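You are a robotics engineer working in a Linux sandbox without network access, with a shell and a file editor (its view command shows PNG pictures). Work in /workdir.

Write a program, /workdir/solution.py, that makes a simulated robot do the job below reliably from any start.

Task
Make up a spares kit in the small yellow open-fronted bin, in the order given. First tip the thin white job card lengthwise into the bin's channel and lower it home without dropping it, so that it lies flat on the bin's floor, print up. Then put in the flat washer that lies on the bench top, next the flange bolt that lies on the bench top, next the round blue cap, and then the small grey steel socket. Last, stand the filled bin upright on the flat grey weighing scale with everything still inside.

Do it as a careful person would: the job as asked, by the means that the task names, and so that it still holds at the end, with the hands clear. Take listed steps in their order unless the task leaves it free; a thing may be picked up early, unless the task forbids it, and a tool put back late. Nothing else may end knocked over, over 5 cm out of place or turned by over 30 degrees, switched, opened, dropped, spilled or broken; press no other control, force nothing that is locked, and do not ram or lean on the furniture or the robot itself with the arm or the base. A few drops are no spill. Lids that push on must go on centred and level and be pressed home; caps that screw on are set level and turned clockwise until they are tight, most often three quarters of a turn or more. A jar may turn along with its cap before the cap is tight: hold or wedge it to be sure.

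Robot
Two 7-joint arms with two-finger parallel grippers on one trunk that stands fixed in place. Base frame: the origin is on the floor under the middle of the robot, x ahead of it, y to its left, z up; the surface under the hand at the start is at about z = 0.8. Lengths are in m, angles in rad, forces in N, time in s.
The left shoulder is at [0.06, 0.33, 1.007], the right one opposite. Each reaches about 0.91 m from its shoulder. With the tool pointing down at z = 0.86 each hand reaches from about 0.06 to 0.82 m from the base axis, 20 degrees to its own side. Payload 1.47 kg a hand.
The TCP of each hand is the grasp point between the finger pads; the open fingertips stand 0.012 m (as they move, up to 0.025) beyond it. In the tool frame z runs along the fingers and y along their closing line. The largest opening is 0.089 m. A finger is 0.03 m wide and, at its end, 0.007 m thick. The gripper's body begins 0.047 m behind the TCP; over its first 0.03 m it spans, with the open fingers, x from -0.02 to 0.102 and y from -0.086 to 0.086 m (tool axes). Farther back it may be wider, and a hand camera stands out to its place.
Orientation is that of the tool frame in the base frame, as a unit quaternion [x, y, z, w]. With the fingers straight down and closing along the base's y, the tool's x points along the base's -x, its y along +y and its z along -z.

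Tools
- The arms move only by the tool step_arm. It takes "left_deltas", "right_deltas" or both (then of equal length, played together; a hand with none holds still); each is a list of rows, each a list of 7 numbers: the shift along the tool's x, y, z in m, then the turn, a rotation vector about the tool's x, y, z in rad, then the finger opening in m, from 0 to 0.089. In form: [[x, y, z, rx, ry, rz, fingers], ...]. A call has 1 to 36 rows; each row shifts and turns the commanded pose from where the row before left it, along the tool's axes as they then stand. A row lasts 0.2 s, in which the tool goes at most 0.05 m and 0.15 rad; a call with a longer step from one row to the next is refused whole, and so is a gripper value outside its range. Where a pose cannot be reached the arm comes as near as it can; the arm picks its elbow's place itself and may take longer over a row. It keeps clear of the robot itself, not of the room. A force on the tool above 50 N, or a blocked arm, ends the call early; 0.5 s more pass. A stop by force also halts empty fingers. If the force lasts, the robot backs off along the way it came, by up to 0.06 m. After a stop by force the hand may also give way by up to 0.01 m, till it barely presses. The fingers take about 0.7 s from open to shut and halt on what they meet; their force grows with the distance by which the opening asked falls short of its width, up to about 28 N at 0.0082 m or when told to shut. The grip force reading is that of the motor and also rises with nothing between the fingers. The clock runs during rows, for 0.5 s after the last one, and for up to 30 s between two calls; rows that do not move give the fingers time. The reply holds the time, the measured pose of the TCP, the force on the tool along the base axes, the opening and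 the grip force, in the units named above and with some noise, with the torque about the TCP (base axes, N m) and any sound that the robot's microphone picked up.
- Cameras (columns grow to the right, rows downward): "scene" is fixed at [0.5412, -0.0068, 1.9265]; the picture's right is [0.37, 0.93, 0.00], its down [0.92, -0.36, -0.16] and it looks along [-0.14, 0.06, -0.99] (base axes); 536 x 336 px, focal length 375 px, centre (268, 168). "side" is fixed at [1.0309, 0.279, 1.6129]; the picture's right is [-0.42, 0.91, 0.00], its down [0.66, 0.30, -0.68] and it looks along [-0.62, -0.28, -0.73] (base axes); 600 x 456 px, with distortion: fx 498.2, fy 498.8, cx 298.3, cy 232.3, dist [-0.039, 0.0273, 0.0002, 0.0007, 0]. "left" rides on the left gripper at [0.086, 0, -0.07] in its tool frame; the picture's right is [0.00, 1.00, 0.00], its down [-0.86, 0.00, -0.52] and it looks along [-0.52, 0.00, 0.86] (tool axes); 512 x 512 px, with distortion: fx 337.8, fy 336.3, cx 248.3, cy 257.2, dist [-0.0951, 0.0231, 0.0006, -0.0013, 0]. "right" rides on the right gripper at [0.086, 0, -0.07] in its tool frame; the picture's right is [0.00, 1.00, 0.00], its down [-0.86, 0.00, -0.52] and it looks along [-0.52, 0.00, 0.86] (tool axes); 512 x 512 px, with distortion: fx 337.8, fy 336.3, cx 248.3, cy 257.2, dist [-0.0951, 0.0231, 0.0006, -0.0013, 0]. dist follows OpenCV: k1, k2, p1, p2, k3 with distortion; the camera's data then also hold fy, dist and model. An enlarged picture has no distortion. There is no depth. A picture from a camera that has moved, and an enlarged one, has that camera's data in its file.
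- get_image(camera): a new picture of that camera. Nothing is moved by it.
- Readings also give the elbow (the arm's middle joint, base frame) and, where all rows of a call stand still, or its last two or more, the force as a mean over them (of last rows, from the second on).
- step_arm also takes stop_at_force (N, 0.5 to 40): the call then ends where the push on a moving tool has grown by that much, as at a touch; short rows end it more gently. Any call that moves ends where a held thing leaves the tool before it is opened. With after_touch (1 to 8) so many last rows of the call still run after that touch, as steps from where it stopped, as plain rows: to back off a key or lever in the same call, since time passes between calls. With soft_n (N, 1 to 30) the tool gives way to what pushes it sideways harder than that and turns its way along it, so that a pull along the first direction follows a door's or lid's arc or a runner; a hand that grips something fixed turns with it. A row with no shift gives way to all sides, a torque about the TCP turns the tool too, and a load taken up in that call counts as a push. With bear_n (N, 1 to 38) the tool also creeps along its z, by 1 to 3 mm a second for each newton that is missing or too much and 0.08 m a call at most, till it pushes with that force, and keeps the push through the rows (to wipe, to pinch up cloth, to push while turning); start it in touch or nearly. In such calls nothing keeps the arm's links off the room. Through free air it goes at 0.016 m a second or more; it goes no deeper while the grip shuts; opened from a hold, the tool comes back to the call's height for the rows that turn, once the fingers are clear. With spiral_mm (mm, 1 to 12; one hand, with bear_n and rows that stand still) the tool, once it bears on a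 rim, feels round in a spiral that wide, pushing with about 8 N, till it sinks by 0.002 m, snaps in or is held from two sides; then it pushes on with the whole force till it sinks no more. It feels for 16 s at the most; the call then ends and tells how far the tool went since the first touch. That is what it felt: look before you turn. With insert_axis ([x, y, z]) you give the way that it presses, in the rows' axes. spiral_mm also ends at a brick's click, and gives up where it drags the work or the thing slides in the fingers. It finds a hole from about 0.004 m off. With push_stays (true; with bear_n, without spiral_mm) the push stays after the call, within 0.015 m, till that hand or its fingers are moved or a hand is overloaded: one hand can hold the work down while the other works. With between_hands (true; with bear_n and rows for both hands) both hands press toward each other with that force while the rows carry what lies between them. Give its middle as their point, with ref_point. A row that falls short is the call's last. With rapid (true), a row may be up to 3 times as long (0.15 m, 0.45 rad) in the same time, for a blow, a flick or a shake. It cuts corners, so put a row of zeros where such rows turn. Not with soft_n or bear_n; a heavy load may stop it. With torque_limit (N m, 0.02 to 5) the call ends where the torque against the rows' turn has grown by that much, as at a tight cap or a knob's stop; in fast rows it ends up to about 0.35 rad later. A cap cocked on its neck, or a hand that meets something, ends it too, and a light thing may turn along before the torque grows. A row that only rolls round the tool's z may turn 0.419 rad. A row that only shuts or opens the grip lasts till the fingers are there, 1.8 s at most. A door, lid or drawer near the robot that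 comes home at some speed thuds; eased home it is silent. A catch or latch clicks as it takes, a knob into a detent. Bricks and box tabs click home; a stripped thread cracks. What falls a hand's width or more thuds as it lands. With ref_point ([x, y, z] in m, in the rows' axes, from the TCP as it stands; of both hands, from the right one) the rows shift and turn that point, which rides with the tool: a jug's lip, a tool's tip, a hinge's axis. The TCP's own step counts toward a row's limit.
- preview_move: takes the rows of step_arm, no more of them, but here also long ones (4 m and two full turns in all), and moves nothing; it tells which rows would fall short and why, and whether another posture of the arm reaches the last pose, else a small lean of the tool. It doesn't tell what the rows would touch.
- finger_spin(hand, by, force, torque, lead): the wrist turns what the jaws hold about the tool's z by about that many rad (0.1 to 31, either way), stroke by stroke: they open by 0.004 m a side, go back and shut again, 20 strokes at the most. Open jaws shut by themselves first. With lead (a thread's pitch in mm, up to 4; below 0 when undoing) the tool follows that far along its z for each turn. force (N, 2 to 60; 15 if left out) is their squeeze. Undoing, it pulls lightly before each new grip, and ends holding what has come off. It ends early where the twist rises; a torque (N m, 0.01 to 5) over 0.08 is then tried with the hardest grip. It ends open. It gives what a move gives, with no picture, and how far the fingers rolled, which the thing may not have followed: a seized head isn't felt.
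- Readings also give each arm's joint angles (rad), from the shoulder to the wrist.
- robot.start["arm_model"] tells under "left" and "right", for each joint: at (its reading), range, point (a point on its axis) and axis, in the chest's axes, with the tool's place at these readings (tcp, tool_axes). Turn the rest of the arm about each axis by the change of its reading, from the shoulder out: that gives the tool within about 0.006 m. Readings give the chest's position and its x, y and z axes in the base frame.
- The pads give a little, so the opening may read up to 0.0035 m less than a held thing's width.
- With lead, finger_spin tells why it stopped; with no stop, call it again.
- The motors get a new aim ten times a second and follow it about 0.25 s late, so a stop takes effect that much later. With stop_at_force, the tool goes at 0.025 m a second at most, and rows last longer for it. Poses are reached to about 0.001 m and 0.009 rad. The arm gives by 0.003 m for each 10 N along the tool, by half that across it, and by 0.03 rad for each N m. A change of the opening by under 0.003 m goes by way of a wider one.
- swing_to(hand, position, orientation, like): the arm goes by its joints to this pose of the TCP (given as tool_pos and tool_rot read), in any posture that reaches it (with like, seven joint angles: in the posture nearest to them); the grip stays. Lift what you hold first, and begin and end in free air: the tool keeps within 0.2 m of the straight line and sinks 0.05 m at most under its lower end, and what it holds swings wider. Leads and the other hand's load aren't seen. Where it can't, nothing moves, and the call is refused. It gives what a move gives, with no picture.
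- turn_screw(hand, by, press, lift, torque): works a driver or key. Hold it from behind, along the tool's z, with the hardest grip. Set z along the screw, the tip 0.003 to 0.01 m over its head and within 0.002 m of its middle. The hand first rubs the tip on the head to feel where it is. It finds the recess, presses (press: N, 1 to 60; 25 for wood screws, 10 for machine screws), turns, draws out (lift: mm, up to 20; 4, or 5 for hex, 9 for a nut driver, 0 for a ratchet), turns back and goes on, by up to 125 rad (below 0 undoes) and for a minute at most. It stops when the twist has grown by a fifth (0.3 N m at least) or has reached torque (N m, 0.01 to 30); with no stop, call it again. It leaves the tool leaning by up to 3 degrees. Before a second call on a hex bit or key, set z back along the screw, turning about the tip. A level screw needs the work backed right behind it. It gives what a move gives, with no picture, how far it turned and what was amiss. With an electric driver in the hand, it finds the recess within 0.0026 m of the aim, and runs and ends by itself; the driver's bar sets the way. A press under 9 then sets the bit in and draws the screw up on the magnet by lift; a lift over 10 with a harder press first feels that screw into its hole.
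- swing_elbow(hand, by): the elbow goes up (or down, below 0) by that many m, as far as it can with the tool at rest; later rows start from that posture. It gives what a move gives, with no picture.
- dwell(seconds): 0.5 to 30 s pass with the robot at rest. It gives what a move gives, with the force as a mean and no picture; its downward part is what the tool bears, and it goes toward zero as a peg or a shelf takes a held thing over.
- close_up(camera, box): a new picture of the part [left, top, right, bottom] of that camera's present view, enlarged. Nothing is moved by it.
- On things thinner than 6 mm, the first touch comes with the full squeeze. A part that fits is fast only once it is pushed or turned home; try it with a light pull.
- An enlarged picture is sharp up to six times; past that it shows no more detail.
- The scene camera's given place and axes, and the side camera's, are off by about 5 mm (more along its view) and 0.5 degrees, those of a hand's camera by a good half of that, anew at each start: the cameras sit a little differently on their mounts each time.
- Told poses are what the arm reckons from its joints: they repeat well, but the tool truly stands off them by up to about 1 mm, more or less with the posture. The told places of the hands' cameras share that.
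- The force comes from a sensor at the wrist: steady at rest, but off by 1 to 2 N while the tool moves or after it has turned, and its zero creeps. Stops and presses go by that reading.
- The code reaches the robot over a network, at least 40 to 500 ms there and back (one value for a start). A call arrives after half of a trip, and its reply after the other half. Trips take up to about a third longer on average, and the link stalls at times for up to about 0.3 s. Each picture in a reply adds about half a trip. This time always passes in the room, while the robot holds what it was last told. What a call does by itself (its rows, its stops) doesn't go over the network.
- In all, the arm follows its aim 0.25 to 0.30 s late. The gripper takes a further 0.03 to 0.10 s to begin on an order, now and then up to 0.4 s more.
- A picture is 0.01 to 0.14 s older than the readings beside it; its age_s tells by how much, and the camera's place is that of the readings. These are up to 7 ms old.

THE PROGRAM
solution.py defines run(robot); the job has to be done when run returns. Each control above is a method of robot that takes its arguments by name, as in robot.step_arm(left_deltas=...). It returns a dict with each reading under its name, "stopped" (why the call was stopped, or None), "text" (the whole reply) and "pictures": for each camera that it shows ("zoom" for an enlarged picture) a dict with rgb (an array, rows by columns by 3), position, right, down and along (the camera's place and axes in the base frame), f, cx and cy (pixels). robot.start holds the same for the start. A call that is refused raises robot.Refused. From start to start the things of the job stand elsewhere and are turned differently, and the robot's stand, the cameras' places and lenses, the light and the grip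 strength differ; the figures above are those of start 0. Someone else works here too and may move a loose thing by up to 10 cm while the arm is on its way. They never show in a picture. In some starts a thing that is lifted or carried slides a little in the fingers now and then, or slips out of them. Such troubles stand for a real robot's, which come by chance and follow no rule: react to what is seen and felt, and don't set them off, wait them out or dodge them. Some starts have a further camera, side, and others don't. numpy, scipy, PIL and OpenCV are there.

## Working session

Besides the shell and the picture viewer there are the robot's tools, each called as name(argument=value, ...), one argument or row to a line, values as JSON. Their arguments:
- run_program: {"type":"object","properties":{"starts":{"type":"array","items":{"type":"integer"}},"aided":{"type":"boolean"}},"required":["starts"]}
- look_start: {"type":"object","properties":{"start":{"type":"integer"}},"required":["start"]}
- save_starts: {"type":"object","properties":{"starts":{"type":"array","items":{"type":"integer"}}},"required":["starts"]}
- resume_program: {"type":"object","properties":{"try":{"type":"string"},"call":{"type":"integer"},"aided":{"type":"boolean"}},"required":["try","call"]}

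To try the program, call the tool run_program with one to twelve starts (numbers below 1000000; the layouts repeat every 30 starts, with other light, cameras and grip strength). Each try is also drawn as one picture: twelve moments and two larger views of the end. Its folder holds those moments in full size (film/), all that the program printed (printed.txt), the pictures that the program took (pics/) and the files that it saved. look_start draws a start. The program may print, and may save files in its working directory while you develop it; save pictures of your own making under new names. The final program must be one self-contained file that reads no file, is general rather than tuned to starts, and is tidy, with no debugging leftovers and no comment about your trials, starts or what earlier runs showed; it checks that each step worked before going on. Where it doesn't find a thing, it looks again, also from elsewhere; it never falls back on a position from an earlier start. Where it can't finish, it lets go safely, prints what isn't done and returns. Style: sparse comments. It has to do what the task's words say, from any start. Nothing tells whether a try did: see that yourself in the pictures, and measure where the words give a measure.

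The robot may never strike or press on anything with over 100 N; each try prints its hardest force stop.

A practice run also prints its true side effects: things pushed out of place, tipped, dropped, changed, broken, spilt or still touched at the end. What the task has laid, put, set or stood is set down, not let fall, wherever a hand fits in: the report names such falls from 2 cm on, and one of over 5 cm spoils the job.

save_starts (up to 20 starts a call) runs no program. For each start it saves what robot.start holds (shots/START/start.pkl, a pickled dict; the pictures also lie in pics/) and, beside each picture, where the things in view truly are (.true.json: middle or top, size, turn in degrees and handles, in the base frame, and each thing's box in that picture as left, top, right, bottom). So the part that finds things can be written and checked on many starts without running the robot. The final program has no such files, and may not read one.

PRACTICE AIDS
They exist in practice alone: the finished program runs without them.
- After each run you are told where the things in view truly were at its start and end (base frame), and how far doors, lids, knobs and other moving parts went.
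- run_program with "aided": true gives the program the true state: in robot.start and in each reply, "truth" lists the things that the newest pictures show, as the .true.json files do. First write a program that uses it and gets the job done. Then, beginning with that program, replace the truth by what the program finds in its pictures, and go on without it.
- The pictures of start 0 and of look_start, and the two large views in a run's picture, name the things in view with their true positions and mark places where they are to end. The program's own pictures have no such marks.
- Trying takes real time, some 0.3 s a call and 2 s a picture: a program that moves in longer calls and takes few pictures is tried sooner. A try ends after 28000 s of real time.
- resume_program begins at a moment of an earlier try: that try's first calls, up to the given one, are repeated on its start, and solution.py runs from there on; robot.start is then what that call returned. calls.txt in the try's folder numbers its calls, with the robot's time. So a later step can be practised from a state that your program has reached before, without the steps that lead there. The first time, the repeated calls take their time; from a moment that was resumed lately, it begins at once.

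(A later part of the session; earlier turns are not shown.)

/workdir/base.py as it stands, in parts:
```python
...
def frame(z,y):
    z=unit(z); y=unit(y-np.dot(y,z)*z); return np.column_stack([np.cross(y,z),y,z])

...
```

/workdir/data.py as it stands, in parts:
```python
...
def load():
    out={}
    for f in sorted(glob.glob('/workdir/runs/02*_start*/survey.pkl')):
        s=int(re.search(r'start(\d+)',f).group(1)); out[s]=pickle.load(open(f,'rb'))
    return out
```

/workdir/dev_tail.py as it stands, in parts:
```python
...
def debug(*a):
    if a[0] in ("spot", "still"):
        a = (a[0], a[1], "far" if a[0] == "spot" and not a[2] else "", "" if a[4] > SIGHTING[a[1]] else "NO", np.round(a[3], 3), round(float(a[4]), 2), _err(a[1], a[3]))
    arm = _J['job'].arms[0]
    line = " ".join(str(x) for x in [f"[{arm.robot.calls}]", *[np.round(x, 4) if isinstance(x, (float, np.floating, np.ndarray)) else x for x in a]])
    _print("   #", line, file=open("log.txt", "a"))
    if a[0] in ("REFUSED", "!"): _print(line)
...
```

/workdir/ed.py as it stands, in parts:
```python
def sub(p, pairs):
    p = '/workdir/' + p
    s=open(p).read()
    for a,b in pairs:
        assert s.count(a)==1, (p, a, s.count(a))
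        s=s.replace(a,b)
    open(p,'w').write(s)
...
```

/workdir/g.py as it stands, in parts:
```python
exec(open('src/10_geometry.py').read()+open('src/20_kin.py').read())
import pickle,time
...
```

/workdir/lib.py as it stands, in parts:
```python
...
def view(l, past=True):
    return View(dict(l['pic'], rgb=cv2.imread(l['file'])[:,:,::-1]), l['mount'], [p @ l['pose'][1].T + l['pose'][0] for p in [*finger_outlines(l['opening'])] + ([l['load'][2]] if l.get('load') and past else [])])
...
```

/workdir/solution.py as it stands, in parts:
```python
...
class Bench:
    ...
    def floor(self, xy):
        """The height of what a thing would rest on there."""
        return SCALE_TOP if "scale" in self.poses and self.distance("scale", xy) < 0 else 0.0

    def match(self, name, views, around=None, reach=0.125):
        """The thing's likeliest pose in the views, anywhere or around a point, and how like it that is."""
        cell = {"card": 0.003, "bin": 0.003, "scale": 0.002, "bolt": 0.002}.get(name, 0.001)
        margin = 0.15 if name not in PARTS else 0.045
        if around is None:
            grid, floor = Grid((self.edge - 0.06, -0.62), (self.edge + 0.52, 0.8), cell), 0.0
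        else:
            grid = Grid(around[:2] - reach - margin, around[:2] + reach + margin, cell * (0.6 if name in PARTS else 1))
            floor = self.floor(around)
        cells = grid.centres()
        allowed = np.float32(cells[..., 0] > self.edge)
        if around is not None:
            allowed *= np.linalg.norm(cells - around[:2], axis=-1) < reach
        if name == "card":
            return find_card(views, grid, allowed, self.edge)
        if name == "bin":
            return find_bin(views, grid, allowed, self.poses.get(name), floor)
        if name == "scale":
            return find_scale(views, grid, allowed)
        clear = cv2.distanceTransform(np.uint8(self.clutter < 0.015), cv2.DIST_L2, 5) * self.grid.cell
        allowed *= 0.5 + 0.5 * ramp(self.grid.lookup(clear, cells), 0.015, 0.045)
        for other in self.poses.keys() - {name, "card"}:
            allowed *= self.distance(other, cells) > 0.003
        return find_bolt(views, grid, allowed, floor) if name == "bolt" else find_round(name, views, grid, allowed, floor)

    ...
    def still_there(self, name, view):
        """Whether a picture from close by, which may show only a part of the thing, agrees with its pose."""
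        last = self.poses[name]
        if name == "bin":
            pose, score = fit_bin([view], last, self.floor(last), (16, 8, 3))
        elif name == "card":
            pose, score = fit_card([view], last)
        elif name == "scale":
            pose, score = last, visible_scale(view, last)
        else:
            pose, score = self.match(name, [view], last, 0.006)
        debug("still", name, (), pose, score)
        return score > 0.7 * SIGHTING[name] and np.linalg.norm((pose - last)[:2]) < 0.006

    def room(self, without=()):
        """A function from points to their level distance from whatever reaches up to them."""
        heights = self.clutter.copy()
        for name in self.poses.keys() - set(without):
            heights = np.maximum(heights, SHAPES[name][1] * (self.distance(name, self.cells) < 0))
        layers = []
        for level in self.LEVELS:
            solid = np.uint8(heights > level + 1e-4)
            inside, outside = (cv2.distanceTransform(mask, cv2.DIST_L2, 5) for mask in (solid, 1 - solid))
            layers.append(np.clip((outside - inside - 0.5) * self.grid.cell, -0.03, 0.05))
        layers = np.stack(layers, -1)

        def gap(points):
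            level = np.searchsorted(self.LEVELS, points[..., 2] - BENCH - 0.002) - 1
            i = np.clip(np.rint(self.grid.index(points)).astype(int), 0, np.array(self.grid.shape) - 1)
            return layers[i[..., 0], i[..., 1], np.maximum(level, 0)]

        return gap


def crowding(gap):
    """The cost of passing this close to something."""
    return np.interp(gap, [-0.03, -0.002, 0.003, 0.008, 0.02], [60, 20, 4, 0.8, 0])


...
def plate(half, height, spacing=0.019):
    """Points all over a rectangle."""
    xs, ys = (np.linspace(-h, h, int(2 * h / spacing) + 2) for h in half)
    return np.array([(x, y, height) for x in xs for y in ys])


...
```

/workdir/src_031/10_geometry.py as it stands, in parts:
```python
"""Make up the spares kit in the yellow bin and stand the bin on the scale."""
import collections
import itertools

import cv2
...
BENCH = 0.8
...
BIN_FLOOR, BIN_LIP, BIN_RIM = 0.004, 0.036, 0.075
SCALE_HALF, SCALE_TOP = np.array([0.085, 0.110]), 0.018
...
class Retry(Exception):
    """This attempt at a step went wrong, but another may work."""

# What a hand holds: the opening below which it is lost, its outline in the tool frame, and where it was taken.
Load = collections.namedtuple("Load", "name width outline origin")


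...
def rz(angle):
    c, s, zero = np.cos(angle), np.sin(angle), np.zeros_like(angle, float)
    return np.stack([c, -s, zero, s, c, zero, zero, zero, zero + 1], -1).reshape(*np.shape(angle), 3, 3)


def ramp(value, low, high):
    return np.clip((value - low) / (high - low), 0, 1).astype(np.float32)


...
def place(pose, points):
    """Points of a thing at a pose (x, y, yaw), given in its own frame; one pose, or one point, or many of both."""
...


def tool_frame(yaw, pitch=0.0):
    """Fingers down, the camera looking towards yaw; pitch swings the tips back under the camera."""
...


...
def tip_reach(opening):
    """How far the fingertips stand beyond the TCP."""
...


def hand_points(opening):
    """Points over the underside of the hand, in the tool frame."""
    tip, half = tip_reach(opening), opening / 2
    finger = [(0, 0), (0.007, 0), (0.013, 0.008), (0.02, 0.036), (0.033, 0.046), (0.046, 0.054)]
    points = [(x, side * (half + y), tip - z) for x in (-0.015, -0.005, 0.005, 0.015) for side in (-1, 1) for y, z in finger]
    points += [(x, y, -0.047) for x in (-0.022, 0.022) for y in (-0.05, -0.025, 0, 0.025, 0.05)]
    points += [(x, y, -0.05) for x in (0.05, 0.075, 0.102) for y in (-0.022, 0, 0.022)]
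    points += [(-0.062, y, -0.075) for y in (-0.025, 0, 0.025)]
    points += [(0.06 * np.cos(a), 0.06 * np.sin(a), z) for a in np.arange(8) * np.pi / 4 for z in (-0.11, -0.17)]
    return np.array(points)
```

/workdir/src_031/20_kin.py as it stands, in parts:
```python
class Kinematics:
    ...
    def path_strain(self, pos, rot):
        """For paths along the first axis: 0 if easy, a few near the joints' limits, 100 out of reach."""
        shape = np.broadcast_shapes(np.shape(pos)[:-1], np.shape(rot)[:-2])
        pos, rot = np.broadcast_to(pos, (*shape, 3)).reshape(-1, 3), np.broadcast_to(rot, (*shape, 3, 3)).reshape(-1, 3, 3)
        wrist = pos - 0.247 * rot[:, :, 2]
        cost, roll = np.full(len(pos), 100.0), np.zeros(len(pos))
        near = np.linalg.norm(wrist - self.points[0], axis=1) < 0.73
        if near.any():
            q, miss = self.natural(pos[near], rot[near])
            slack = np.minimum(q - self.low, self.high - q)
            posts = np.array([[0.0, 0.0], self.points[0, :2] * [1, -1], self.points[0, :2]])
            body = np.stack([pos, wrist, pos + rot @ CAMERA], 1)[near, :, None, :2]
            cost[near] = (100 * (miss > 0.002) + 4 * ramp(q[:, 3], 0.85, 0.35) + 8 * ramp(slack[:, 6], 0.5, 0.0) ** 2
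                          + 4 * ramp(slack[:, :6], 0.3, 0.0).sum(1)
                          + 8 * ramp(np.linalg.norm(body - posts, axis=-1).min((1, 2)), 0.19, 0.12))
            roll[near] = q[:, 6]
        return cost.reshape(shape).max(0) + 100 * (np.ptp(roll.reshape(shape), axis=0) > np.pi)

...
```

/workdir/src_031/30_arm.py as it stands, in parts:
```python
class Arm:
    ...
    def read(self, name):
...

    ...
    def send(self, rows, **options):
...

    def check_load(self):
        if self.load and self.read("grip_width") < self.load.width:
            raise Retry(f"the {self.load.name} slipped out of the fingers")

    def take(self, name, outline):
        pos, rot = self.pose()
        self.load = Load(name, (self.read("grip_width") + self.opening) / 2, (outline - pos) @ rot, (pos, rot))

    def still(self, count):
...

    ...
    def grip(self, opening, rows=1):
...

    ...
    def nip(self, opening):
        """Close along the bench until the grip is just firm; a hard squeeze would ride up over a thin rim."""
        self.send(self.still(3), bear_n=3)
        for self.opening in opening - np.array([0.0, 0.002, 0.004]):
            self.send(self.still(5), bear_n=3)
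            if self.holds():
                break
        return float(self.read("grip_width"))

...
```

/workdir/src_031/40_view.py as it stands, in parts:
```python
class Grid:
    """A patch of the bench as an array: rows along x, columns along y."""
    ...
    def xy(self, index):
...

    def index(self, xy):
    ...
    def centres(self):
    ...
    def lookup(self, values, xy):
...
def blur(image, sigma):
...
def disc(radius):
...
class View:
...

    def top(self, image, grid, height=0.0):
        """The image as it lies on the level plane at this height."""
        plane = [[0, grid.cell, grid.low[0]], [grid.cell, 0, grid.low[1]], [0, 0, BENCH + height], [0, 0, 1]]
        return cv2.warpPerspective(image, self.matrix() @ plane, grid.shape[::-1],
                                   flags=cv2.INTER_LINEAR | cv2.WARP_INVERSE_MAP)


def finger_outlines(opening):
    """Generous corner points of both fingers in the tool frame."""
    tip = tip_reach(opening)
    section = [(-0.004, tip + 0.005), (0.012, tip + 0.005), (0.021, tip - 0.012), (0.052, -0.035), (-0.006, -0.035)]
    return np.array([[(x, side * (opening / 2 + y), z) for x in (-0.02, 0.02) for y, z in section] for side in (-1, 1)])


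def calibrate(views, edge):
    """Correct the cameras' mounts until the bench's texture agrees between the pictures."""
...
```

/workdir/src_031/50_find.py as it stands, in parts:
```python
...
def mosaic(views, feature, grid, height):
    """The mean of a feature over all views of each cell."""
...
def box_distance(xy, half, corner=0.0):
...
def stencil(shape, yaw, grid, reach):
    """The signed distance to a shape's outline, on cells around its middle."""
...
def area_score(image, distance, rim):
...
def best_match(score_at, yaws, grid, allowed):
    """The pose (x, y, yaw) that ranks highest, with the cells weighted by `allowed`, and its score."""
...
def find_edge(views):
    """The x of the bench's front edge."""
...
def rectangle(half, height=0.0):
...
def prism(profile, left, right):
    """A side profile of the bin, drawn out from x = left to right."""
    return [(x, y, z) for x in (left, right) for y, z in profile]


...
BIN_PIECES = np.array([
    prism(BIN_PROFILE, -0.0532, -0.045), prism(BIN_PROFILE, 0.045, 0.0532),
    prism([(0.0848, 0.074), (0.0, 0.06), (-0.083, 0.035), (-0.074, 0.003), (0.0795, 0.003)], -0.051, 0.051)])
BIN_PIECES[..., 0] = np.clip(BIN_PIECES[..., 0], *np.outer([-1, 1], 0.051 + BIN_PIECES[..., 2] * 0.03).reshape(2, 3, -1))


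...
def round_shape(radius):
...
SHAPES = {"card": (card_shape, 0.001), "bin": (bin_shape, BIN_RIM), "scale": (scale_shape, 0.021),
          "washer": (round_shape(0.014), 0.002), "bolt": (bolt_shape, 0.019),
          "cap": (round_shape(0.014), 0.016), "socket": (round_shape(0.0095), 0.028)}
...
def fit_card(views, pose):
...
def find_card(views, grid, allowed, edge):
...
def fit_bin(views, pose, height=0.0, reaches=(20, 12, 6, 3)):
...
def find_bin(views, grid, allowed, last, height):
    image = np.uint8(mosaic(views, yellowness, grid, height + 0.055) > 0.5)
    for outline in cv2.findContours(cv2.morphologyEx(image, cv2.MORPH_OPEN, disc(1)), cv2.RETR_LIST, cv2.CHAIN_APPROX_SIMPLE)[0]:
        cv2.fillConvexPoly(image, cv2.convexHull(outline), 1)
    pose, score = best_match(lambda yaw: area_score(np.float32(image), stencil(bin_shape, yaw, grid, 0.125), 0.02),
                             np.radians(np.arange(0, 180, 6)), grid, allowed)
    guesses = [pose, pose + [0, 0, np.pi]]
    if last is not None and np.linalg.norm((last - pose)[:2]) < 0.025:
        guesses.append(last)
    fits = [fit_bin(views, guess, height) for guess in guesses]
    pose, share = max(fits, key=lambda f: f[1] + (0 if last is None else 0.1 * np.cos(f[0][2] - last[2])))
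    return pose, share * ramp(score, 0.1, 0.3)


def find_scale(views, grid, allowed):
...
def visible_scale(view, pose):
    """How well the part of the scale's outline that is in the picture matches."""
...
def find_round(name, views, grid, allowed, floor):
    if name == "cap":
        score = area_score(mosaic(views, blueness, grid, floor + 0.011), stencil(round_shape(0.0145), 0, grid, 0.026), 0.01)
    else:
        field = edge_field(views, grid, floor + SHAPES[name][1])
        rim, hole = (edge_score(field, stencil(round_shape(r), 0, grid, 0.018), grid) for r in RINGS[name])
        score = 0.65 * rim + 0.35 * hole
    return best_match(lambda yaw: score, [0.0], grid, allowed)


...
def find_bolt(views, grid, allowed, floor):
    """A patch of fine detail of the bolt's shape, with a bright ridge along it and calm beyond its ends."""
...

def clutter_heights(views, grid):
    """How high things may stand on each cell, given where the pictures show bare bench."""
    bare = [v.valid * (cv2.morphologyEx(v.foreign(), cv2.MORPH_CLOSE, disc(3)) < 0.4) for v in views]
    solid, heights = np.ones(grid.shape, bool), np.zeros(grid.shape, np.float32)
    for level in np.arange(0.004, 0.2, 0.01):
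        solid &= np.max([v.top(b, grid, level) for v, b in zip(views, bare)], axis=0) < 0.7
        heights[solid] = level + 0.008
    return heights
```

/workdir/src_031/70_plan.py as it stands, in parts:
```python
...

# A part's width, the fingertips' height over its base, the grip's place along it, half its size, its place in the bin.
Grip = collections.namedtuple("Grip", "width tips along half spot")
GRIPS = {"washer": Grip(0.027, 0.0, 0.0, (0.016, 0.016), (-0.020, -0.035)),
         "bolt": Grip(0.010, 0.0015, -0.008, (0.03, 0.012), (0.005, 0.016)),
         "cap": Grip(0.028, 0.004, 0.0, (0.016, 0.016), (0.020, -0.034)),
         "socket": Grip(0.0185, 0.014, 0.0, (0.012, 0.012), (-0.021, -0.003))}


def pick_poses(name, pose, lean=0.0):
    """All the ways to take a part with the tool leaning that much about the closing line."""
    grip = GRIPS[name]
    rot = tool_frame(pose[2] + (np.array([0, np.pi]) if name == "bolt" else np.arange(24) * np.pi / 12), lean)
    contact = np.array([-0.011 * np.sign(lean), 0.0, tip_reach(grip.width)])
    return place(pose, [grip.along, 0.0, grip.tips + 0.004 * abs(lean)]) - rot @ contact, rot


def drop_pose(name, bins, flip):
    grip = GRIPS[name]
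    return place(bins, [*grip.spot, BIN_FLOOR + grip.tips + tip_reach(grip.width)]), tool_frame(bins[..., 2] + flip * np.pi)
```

```bash
cd /workdir && cat ed.py
python3 - <<'EOF'
from ed import *
sub('src/10_geometry.py', [
('import collections\nimport itertools', 'import collections\nimport contextlib\nimport itertools'),
('''# What a hand holds: the opening below which it is lost, its outline in the tool frame, and where it was taken.
Load = collections.namedtuple("Load", "name width outline origin")''',
'''# What a hand holds: the opening below which it is lost, its outline in the tool frame,
# the tool's pose when it was taken, and its own pose then.
Load = collections.namedtuple("Load", "name width outline origin pose")'''),
('''    points = [(x, side * (half + y), tip - z) for x in (-0.015, -0.005, 0.005, 0.015) for side in (-1, 1) for y, z in finger]
''', '''    points = [(x, side * (half + y), tip - z)
              for x in (-0.015, -0.005, 0.005, 0.015) for side in (-1, 1) for y, z in finger]
'''),
])
sub('src/20_kin.py', [
('''        pos, rot = np.broadcast_to(pos, (*shape, 3)).reshape(-1, 3), np.broadcast_to(rot, (*shape, 3, 3)).reshape(-1, 3, 3)
''', '''        pos = np.broadcast_to(pos, (*shape, 3)).reshape(-1, 3)
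        rot = np.broadcast_to(rot, (*shape, 3, 3)).reshape(-1, 3, 3)
'''),
])
sub('src/30_arm.py', [
('''            raise Retry(f"the {self.load.name} slipped out of the fingers")

    def take(self, name, outline):
        pos, rot = self.pose()
        self.load = Load(name, (self.read("grip_width") + self.opening) / 2, (outline - pos) @ rot, (pos, rot))
''', '''            name, self.load = self.load.name, None
            raise Retry(f"the {name} slipped out of the fingers")

    def take(self, name, pose, outline):
        pos, rot = self.pose()
        width = (self.read("grip_width") + self.opening) / 2
        self.load = Load(name, width, (place(pose, outline) - pos) @ rot, (pos, rot), pose)
'''),
('''        for self.opening in opening - np.array([0.0, 0.002, 0.004]):
            self.send(self.still(5), bear_n=3)
''', '''        for closer in (0.0, 0.002, 0.004):
            self.opening = opening - closer
            self.send(self.still(5), bear_n=3)
'''),
('"""Close along the bench until the grip is just firm; a hard squeeze would ride up over a thin rim."""',
 '"""Close along the bench until the grip just holds; a hard squeeze would ride up over a thin rim."""'),
])
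sub('src/40_view.py', [
('''    def top(self, image, grid, height=0.0):
        """The image as it lies on the level plane at this height."""
        plane = [[0, grid.cell, grid.low[0]], [grid.cell, 0, grid.low[1]], [0, 0, BENCH + height], [0, 0, 1]]
        return''', '''    def top(self, image, grid, height=0.0, pose=(0.0, 0.0, 0.0)):
        """The image as it lies on the level plane at this height; the grid is in the frame of a thing at `pose`."""
        along_y, along_x = rz(pose[2]).T[[1, 0]] * grid.cell
        plane = np.r_[np.c_[along_y, along_x, place(pose, [*grid.low, height])], [[0, 0, 1]]]
        return'''),
('''    return np.array([[(x, side * (opening / 2 + y), z) for x in (-0.02, 0.02) for y, z in section] for side in (-1, 1)])''',
 '''    return np.array([[(x, side * (opening / 2 + y), z) for x in (-0.02, 0.02) for y, z in section]
                     for side in (-1, 1)])'''),
('''    section = [(-0.004, tip + 0.005), (0.012, tip + 0.005), (0.021, tip - 0.012), (0.052, -0.035), (-0.006, -0.035)]''',
 '''    section = [(-0.004, tip + 0.005), (0.012, tip + 0.005), (0.021, tip - 0.012), (0.052, -0.035), (-0.006, -0.035)]'''),
])
sub('src/50_find.py', [
('''    """A side profile of the bin, drawn out from x = left to right."""
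    return [(x, y, z) for x in (left, right) for y, z in profile]''',
'''    """A side profile of the bin, drawn out from x = left to right within its sloping sides."""
    return [(np.clip(x, -0.051 - 0.03 * z, 0.051 + 0.03 * z), y, z) for x in (left, right) for y, z in profile]'''),
('''BIN_PIECES[..., 0] = np.clip(BIN_PIECES[..., 0], *np.outer([-1, 1], 0.051 + BIN_PIECES[..., 2] * 0.03).reshape(2, 3, -1))
''', ''),
('''    for outline in cv2.findContours(cv2.morphologyEx(image, cv2.MORPH_OPEN, disc(1)), cv2.RETR_LIST, cv2.CHAIN_APPROX_SIMPLE)[0]:
''', '''    patches = cv2.morphologyEx(image, cv2.MORPH_OPEN, disc(1))
    for outline in cv2.findContours(patches, cv2.RETR_LIST, cv2.CHAIN_APPROX_SIMPLE)[0]:
'''),
('''        score = area_score(mosaic(views, blueness, grid, floor + 0.011), stencil(round_shape(0.0145), 0, grid, 0.026), 0.01)
''', '''        image = mosaic(views, blueness, grid, floor + 0.011)
        score = area_score(image, stencil(round_shape(0.0145), 0, grid, 0.026), 0.01)
'''),
('''def clutter_heights(views, grid):''', '''def find_lying_socket(views, grid, allowed, floor):
    detail = mosaic(views, glitter, grid, floor + 0.009)

    def score_at(yaw):
        return area_score(detail, stencil(lambda xy: box_distance(xy, (0.015, 0.01)), yaw, grid, 0.027), 0.008)

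    return best_match(score_at, np.radians(np.arange(0, 180, 10)), grid, allowed)


def floor_picture(view, pose, height):
    """The floor of the bin as seen from above, in the bin's own frame."""
    return view.top(blur(view.log, 0.7), Grid((-0.04, -0.07), (0.04, 0.072), 0.001), height + BIN_FLOOR, pose)


def print_contrast(floor):
    """How much the darkest marks on the card stand out from the paper round them."""
    light = floor[8:-8, 26:-8, 2]
    return np.percentile(cv2.morphologyEx(light, cv2.MORPH_BLACKHAT, disc(3)), 97)


def novelty(before, after):
    """How markedly a patch of the floor's picture has changed."""
    after = after - np.median(after - before, axis=(0, 1))
    change = np.maximum(after - cv2.dilate(before, disc(1)), cv2.erode(before, disc(1)) - after).max(2)
    return blur(ramp(change, 0.04, 0.15), 7).max()


def clutter_heights(views, grid):'''),
])
EOF
cat > src/60_room.py <<'EOF'


PARTS = ("washer", "bolt", "cap", "socket")
# The least score that counts as a sighting, in the order in which things are best looked for.
SIGHTING = {"bin": 0.6, "scale": 0.4, "card": 0.5, "cap": 0.5, "washer": 0.5, "bolt": 0.6, "socket": 0.48}


class Bench:
    """Where things are on the bench. A thing in a hand or in the bin has no pose."""
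    LEVELS = np.array([0, 4, 8, 12, 16, 21, 28, 36, 46, 56, 66, 75, 85, 100, 125, 150, 175, 205]) / 1000

    def __init__(self):
        self.grid = Grid((0.05, -0.8), (1.0, 0.9), 0.002)
        self.cells = self.grid.centres()
        self.edge, self.poses, self.clutter = None, {}, np.zeros(self.grid.shape, np.float32)
        self.handled, self.socket_lies = set(), False

    def survey(self, views, names):
        """Find these things, and how high everything else stands."""
        if self.edge is None:
            calibrate(views, find_edge(views))
            self.edge = find_edge(views)
        heights = clutter_heights(views, self.grid) * (self.cells[..., 0] > self.edge + 0.01)
        for name in sorted(names, key=list(SIGHTING).index):
            if name in PARTS:
                self.clutter = self.large_patches(heights)
            if not self.spot(name, views) and name == "socket" and name in self.handled:
                self.socket_lies = not self.socket_lies
                self.spot(name, views)
        self.clutter = self.large_patches(heights)

    def take(self, name):
        self.handled.add(name)
        return self.poses.pop(name)

    def large_patches(self, heights):
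        for name in self.poses:
            heights = heights * (self.distance(name, self.cells) > 0.006)
        patches, _ = ndimage.label(cv2.morphologyEx(np.uint8(heights > 0), cv2.MORPH_OPEN, disc(3)))
        large = (np.bincount(patches.ravel()) * self.grid.cell ** 2 > 0.0009)[patches] & (patches > 0)
        return cv2.dilate(cv2.morphologyEx(heights * large, cv2.MORPH_CLOSE, disc(5)), disc(1))

    def distance(self, name, xy, pose=None):
        pose = self.poses[name] if pose is None else pose
        return SHAPES[name][0]((xy[..., :2] - pose[:2]) @ rz(pose[2])[:2, :2])

    def floor(self, xy):
        """The height of what a thing would rest on there."""
        return SCALE_TOP if "scale" in self.poses and self.distance("scale", xy) < 0 else 0.0

    def match(self, name, views, around=None, reach=0.125):
        """The thing's likeliest pose in the views, anywhere or around a point, and how like it that is."""
        cell = {"card": 0.003, "bin": 0.003, "scale": 0.002, "bolt": 0.002}.get(name, 0.001)
        margin = 0.15 if name not in PARTS else 0.045
        if around is None:
            grid, floor = Grid((self.edge - 0.06, -0.62), (self.edge + 0.52, 0.8), cell), 0.0
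        else:
            grid = Grid(around[:2] - reach - margin, around[:2] + reach + margin, cell * (0.6 if name in PARTS else 1))
            floor = self.floor(around)
        cells = grid.centres()
        allowed = np.float32(cells[..., 0] > self.edge)
        if around is not None:
            allowed *= np.linalg.norm(cells - around[:2], axis=-1) < reach
        if name == "card":
            return find_card(views, grid, allowed, self.edge)
        if name == "bin":
            return find_bin(views, grid, allowed, self.poses.get(name), floor)
        if name == "scale":
            return find_scale(views, grid, allowed)
        clear = cv2.distanceTransform(np.uint8(self.clutter < 0.015), cv2.DIST_L2, 5) * self.grid.cell
        allowed *= 0.5 + 0.5 * ramp(self.grid.lookup(clear, cells), 0.015, 0.045)
        for other in self.poses.keys() - {name, "card"}:
            allowed *= self.distance(other, cells) > 0.003
        if name == "bolt":
            return find_bolt(views, grid, allowed, floor)
        if name == "socket" and self.socket_lies:
            return find_lying_socket(views, grid, allowed, floor)
        return find_round(name, views, grid, allowed, floor)

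    def spot(self, name, views, *where):
        pose, score = self.match(name, views, *where)
        debug("spot", name, where, pose, score)
        if score > SIGHTING[name]:
            self.poses[name] = pose
        return score > SIGHTING[name]

    def still_there(self, name, view):
        """Whether a picture from close by, which may show only a part of the thing, agrees with its pose."""
        last = self.poses[name]
        if name == "bin":
            pose, score = fit_bin([view], last, self.floor(last), (16, 8, 3))
        elif name == "card":
            pose, score = fit_card([view], last)
        elif name == "scale":
            pose, score = last, visible_scale(view, last)
        else:
            pose, score = self.match(name, [view], last, 0.006)
        debug("still", name, (), pose, score)
        return score > 0.7 * SIGHTING[name] and np.linalg.norm((pose - last)[:2]) < 0.006

    def room(self, without=()):
        """A function from points to their level distance from whatever reaches up to them."""
        heights = self.clutter.copy()
        for name in self.poses.keys() - set(without):
            heights = np.maximum(heights, SHAPES[name][1] * (self.distance(name, self.cells) < 0))
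        layers = []
        for level in self.LEVELS:
            solid = np.uint8(heights > level + 1e-4)
            inside, outside = (cv2.distanceTransform(mask, cv2.DIST_L2, 5) for mask in (solid, 1 - solid))
            layers.append(np.clip((outside - inside - 0.5) * self.grid.cell, -0.03, 0.05))
        layers = np.stack(layers, -1)

        def gap(points):
            level = np.searchsorted(self.LEVELS, points[..., 2] - BENCH - 0.002) - 1
            i = np.clip(np.rint(self.grid.index(points)).astype(int), 0, np.array(self.grid.shape) - 1)
            return layers[i[..., 0], i[..., 1], np.maximum(level, 0)]

        return gap


def crowding(gap):
    """The cost of passing this close to something."""
    return np.interp(gap, [-0.03, -0.002, 0.003, 0.008, 0.02], [60, 20, 4, 0.8, 0])


def hand_crowding(room, pos, rot, opening):
    return crowding(room(hand_points(opening) @ np.swapaxes(rot, -1, -2) + pos[..., None, :]).min(-1))


def plate(half, height, spacing=0.019):
    """Points all over a rectangle."""
    xs, ys = (np.linspace(-h, h, int(2 * h / spacing) + 2) for h in half)
    return np.array([(x, y, height) for x in xs for y in ys])
EOF
python3 - <<'EOF'
from ed import *
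s = open('src/70_plan.py').read()
i = s.index("# A part's width, the fingertips'")
s = s[:i] + '''# A part's width, the fingertips' height over its base, the grip's place along it,
# the number of directions it can be taken from, half its size, and its place in the bin.
Grip = collections.namedtuple("Grip", "width tips along ways half spot")
GRIPS = {"washer": Grip(0.0265, 0.0, 0.0, 24, (0.016, 0.016), (-0.020, -0.035)),
         "bolt": Grip(0.010, 0.0015, -0.008, 2, (0.03, 0.012), (0.005, 0.016)),
         "cap": Grip(0.028, 0.004, 0.0, 24, (0.016, 0.016), (0.020, -0.034)),
         "socket": Grip(0.0185, 0.014, 0.0, 24, (0.012, 0.012), (-0.021, -0.003))}
LYING_SOCKET = Grip(0.0185, 0.0025, 0.0, 2, (0.017, 0.012), (-0.021, -0.003))
GAPE = 0.015


def pick_poses(grip, pose, lean=0.0):
    """All the ways to take a part with the tool leaning that much about the closing line."""
    rot = tool_frame(pose[2] + np.arange(grip.ways) * 2 * np.pi / grip.ways, lean)
    contact = np.array([-0.011 * np.sign(lean), 0.0, tip_reach(grip.width)])
    return place(pose, [grip.along, 0.0, grip.tips + 0.004 * abs(lean)]) - rot @ contact, rot


def drop_pose(grip, bins, flip):
    height = BIN_FLOOR + grip.tips + tip_reach(grip.width)
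    return place(bins, [*grip.spot, height]), tool_frame(bins[..., 2] + flip * np.pi)
'''
open('src/70_plan.py','w').write(s)
EOF
```

```text
def sub(p, pairs):
    p = '/workdir/' + p
    s=open(p).read()
    for a,b in pairs:
        assert s.count(a)==1, (p, a, s.count(a))
        s=s.replace(a,b)
    open(p,'w').write(s)
def between(p, a, b, new):
    """replace from the start of a up to (not including) b"""
    p = '/workdir/' + p
    s=open(p).read()
    assert s.count(a)==1, (a, s.count(a))
    i=s.index(a); j=len(s) if b is None else s.index(b, i+len(a))
    open(p,'w').write(s[:i]+new+s[j:])
```

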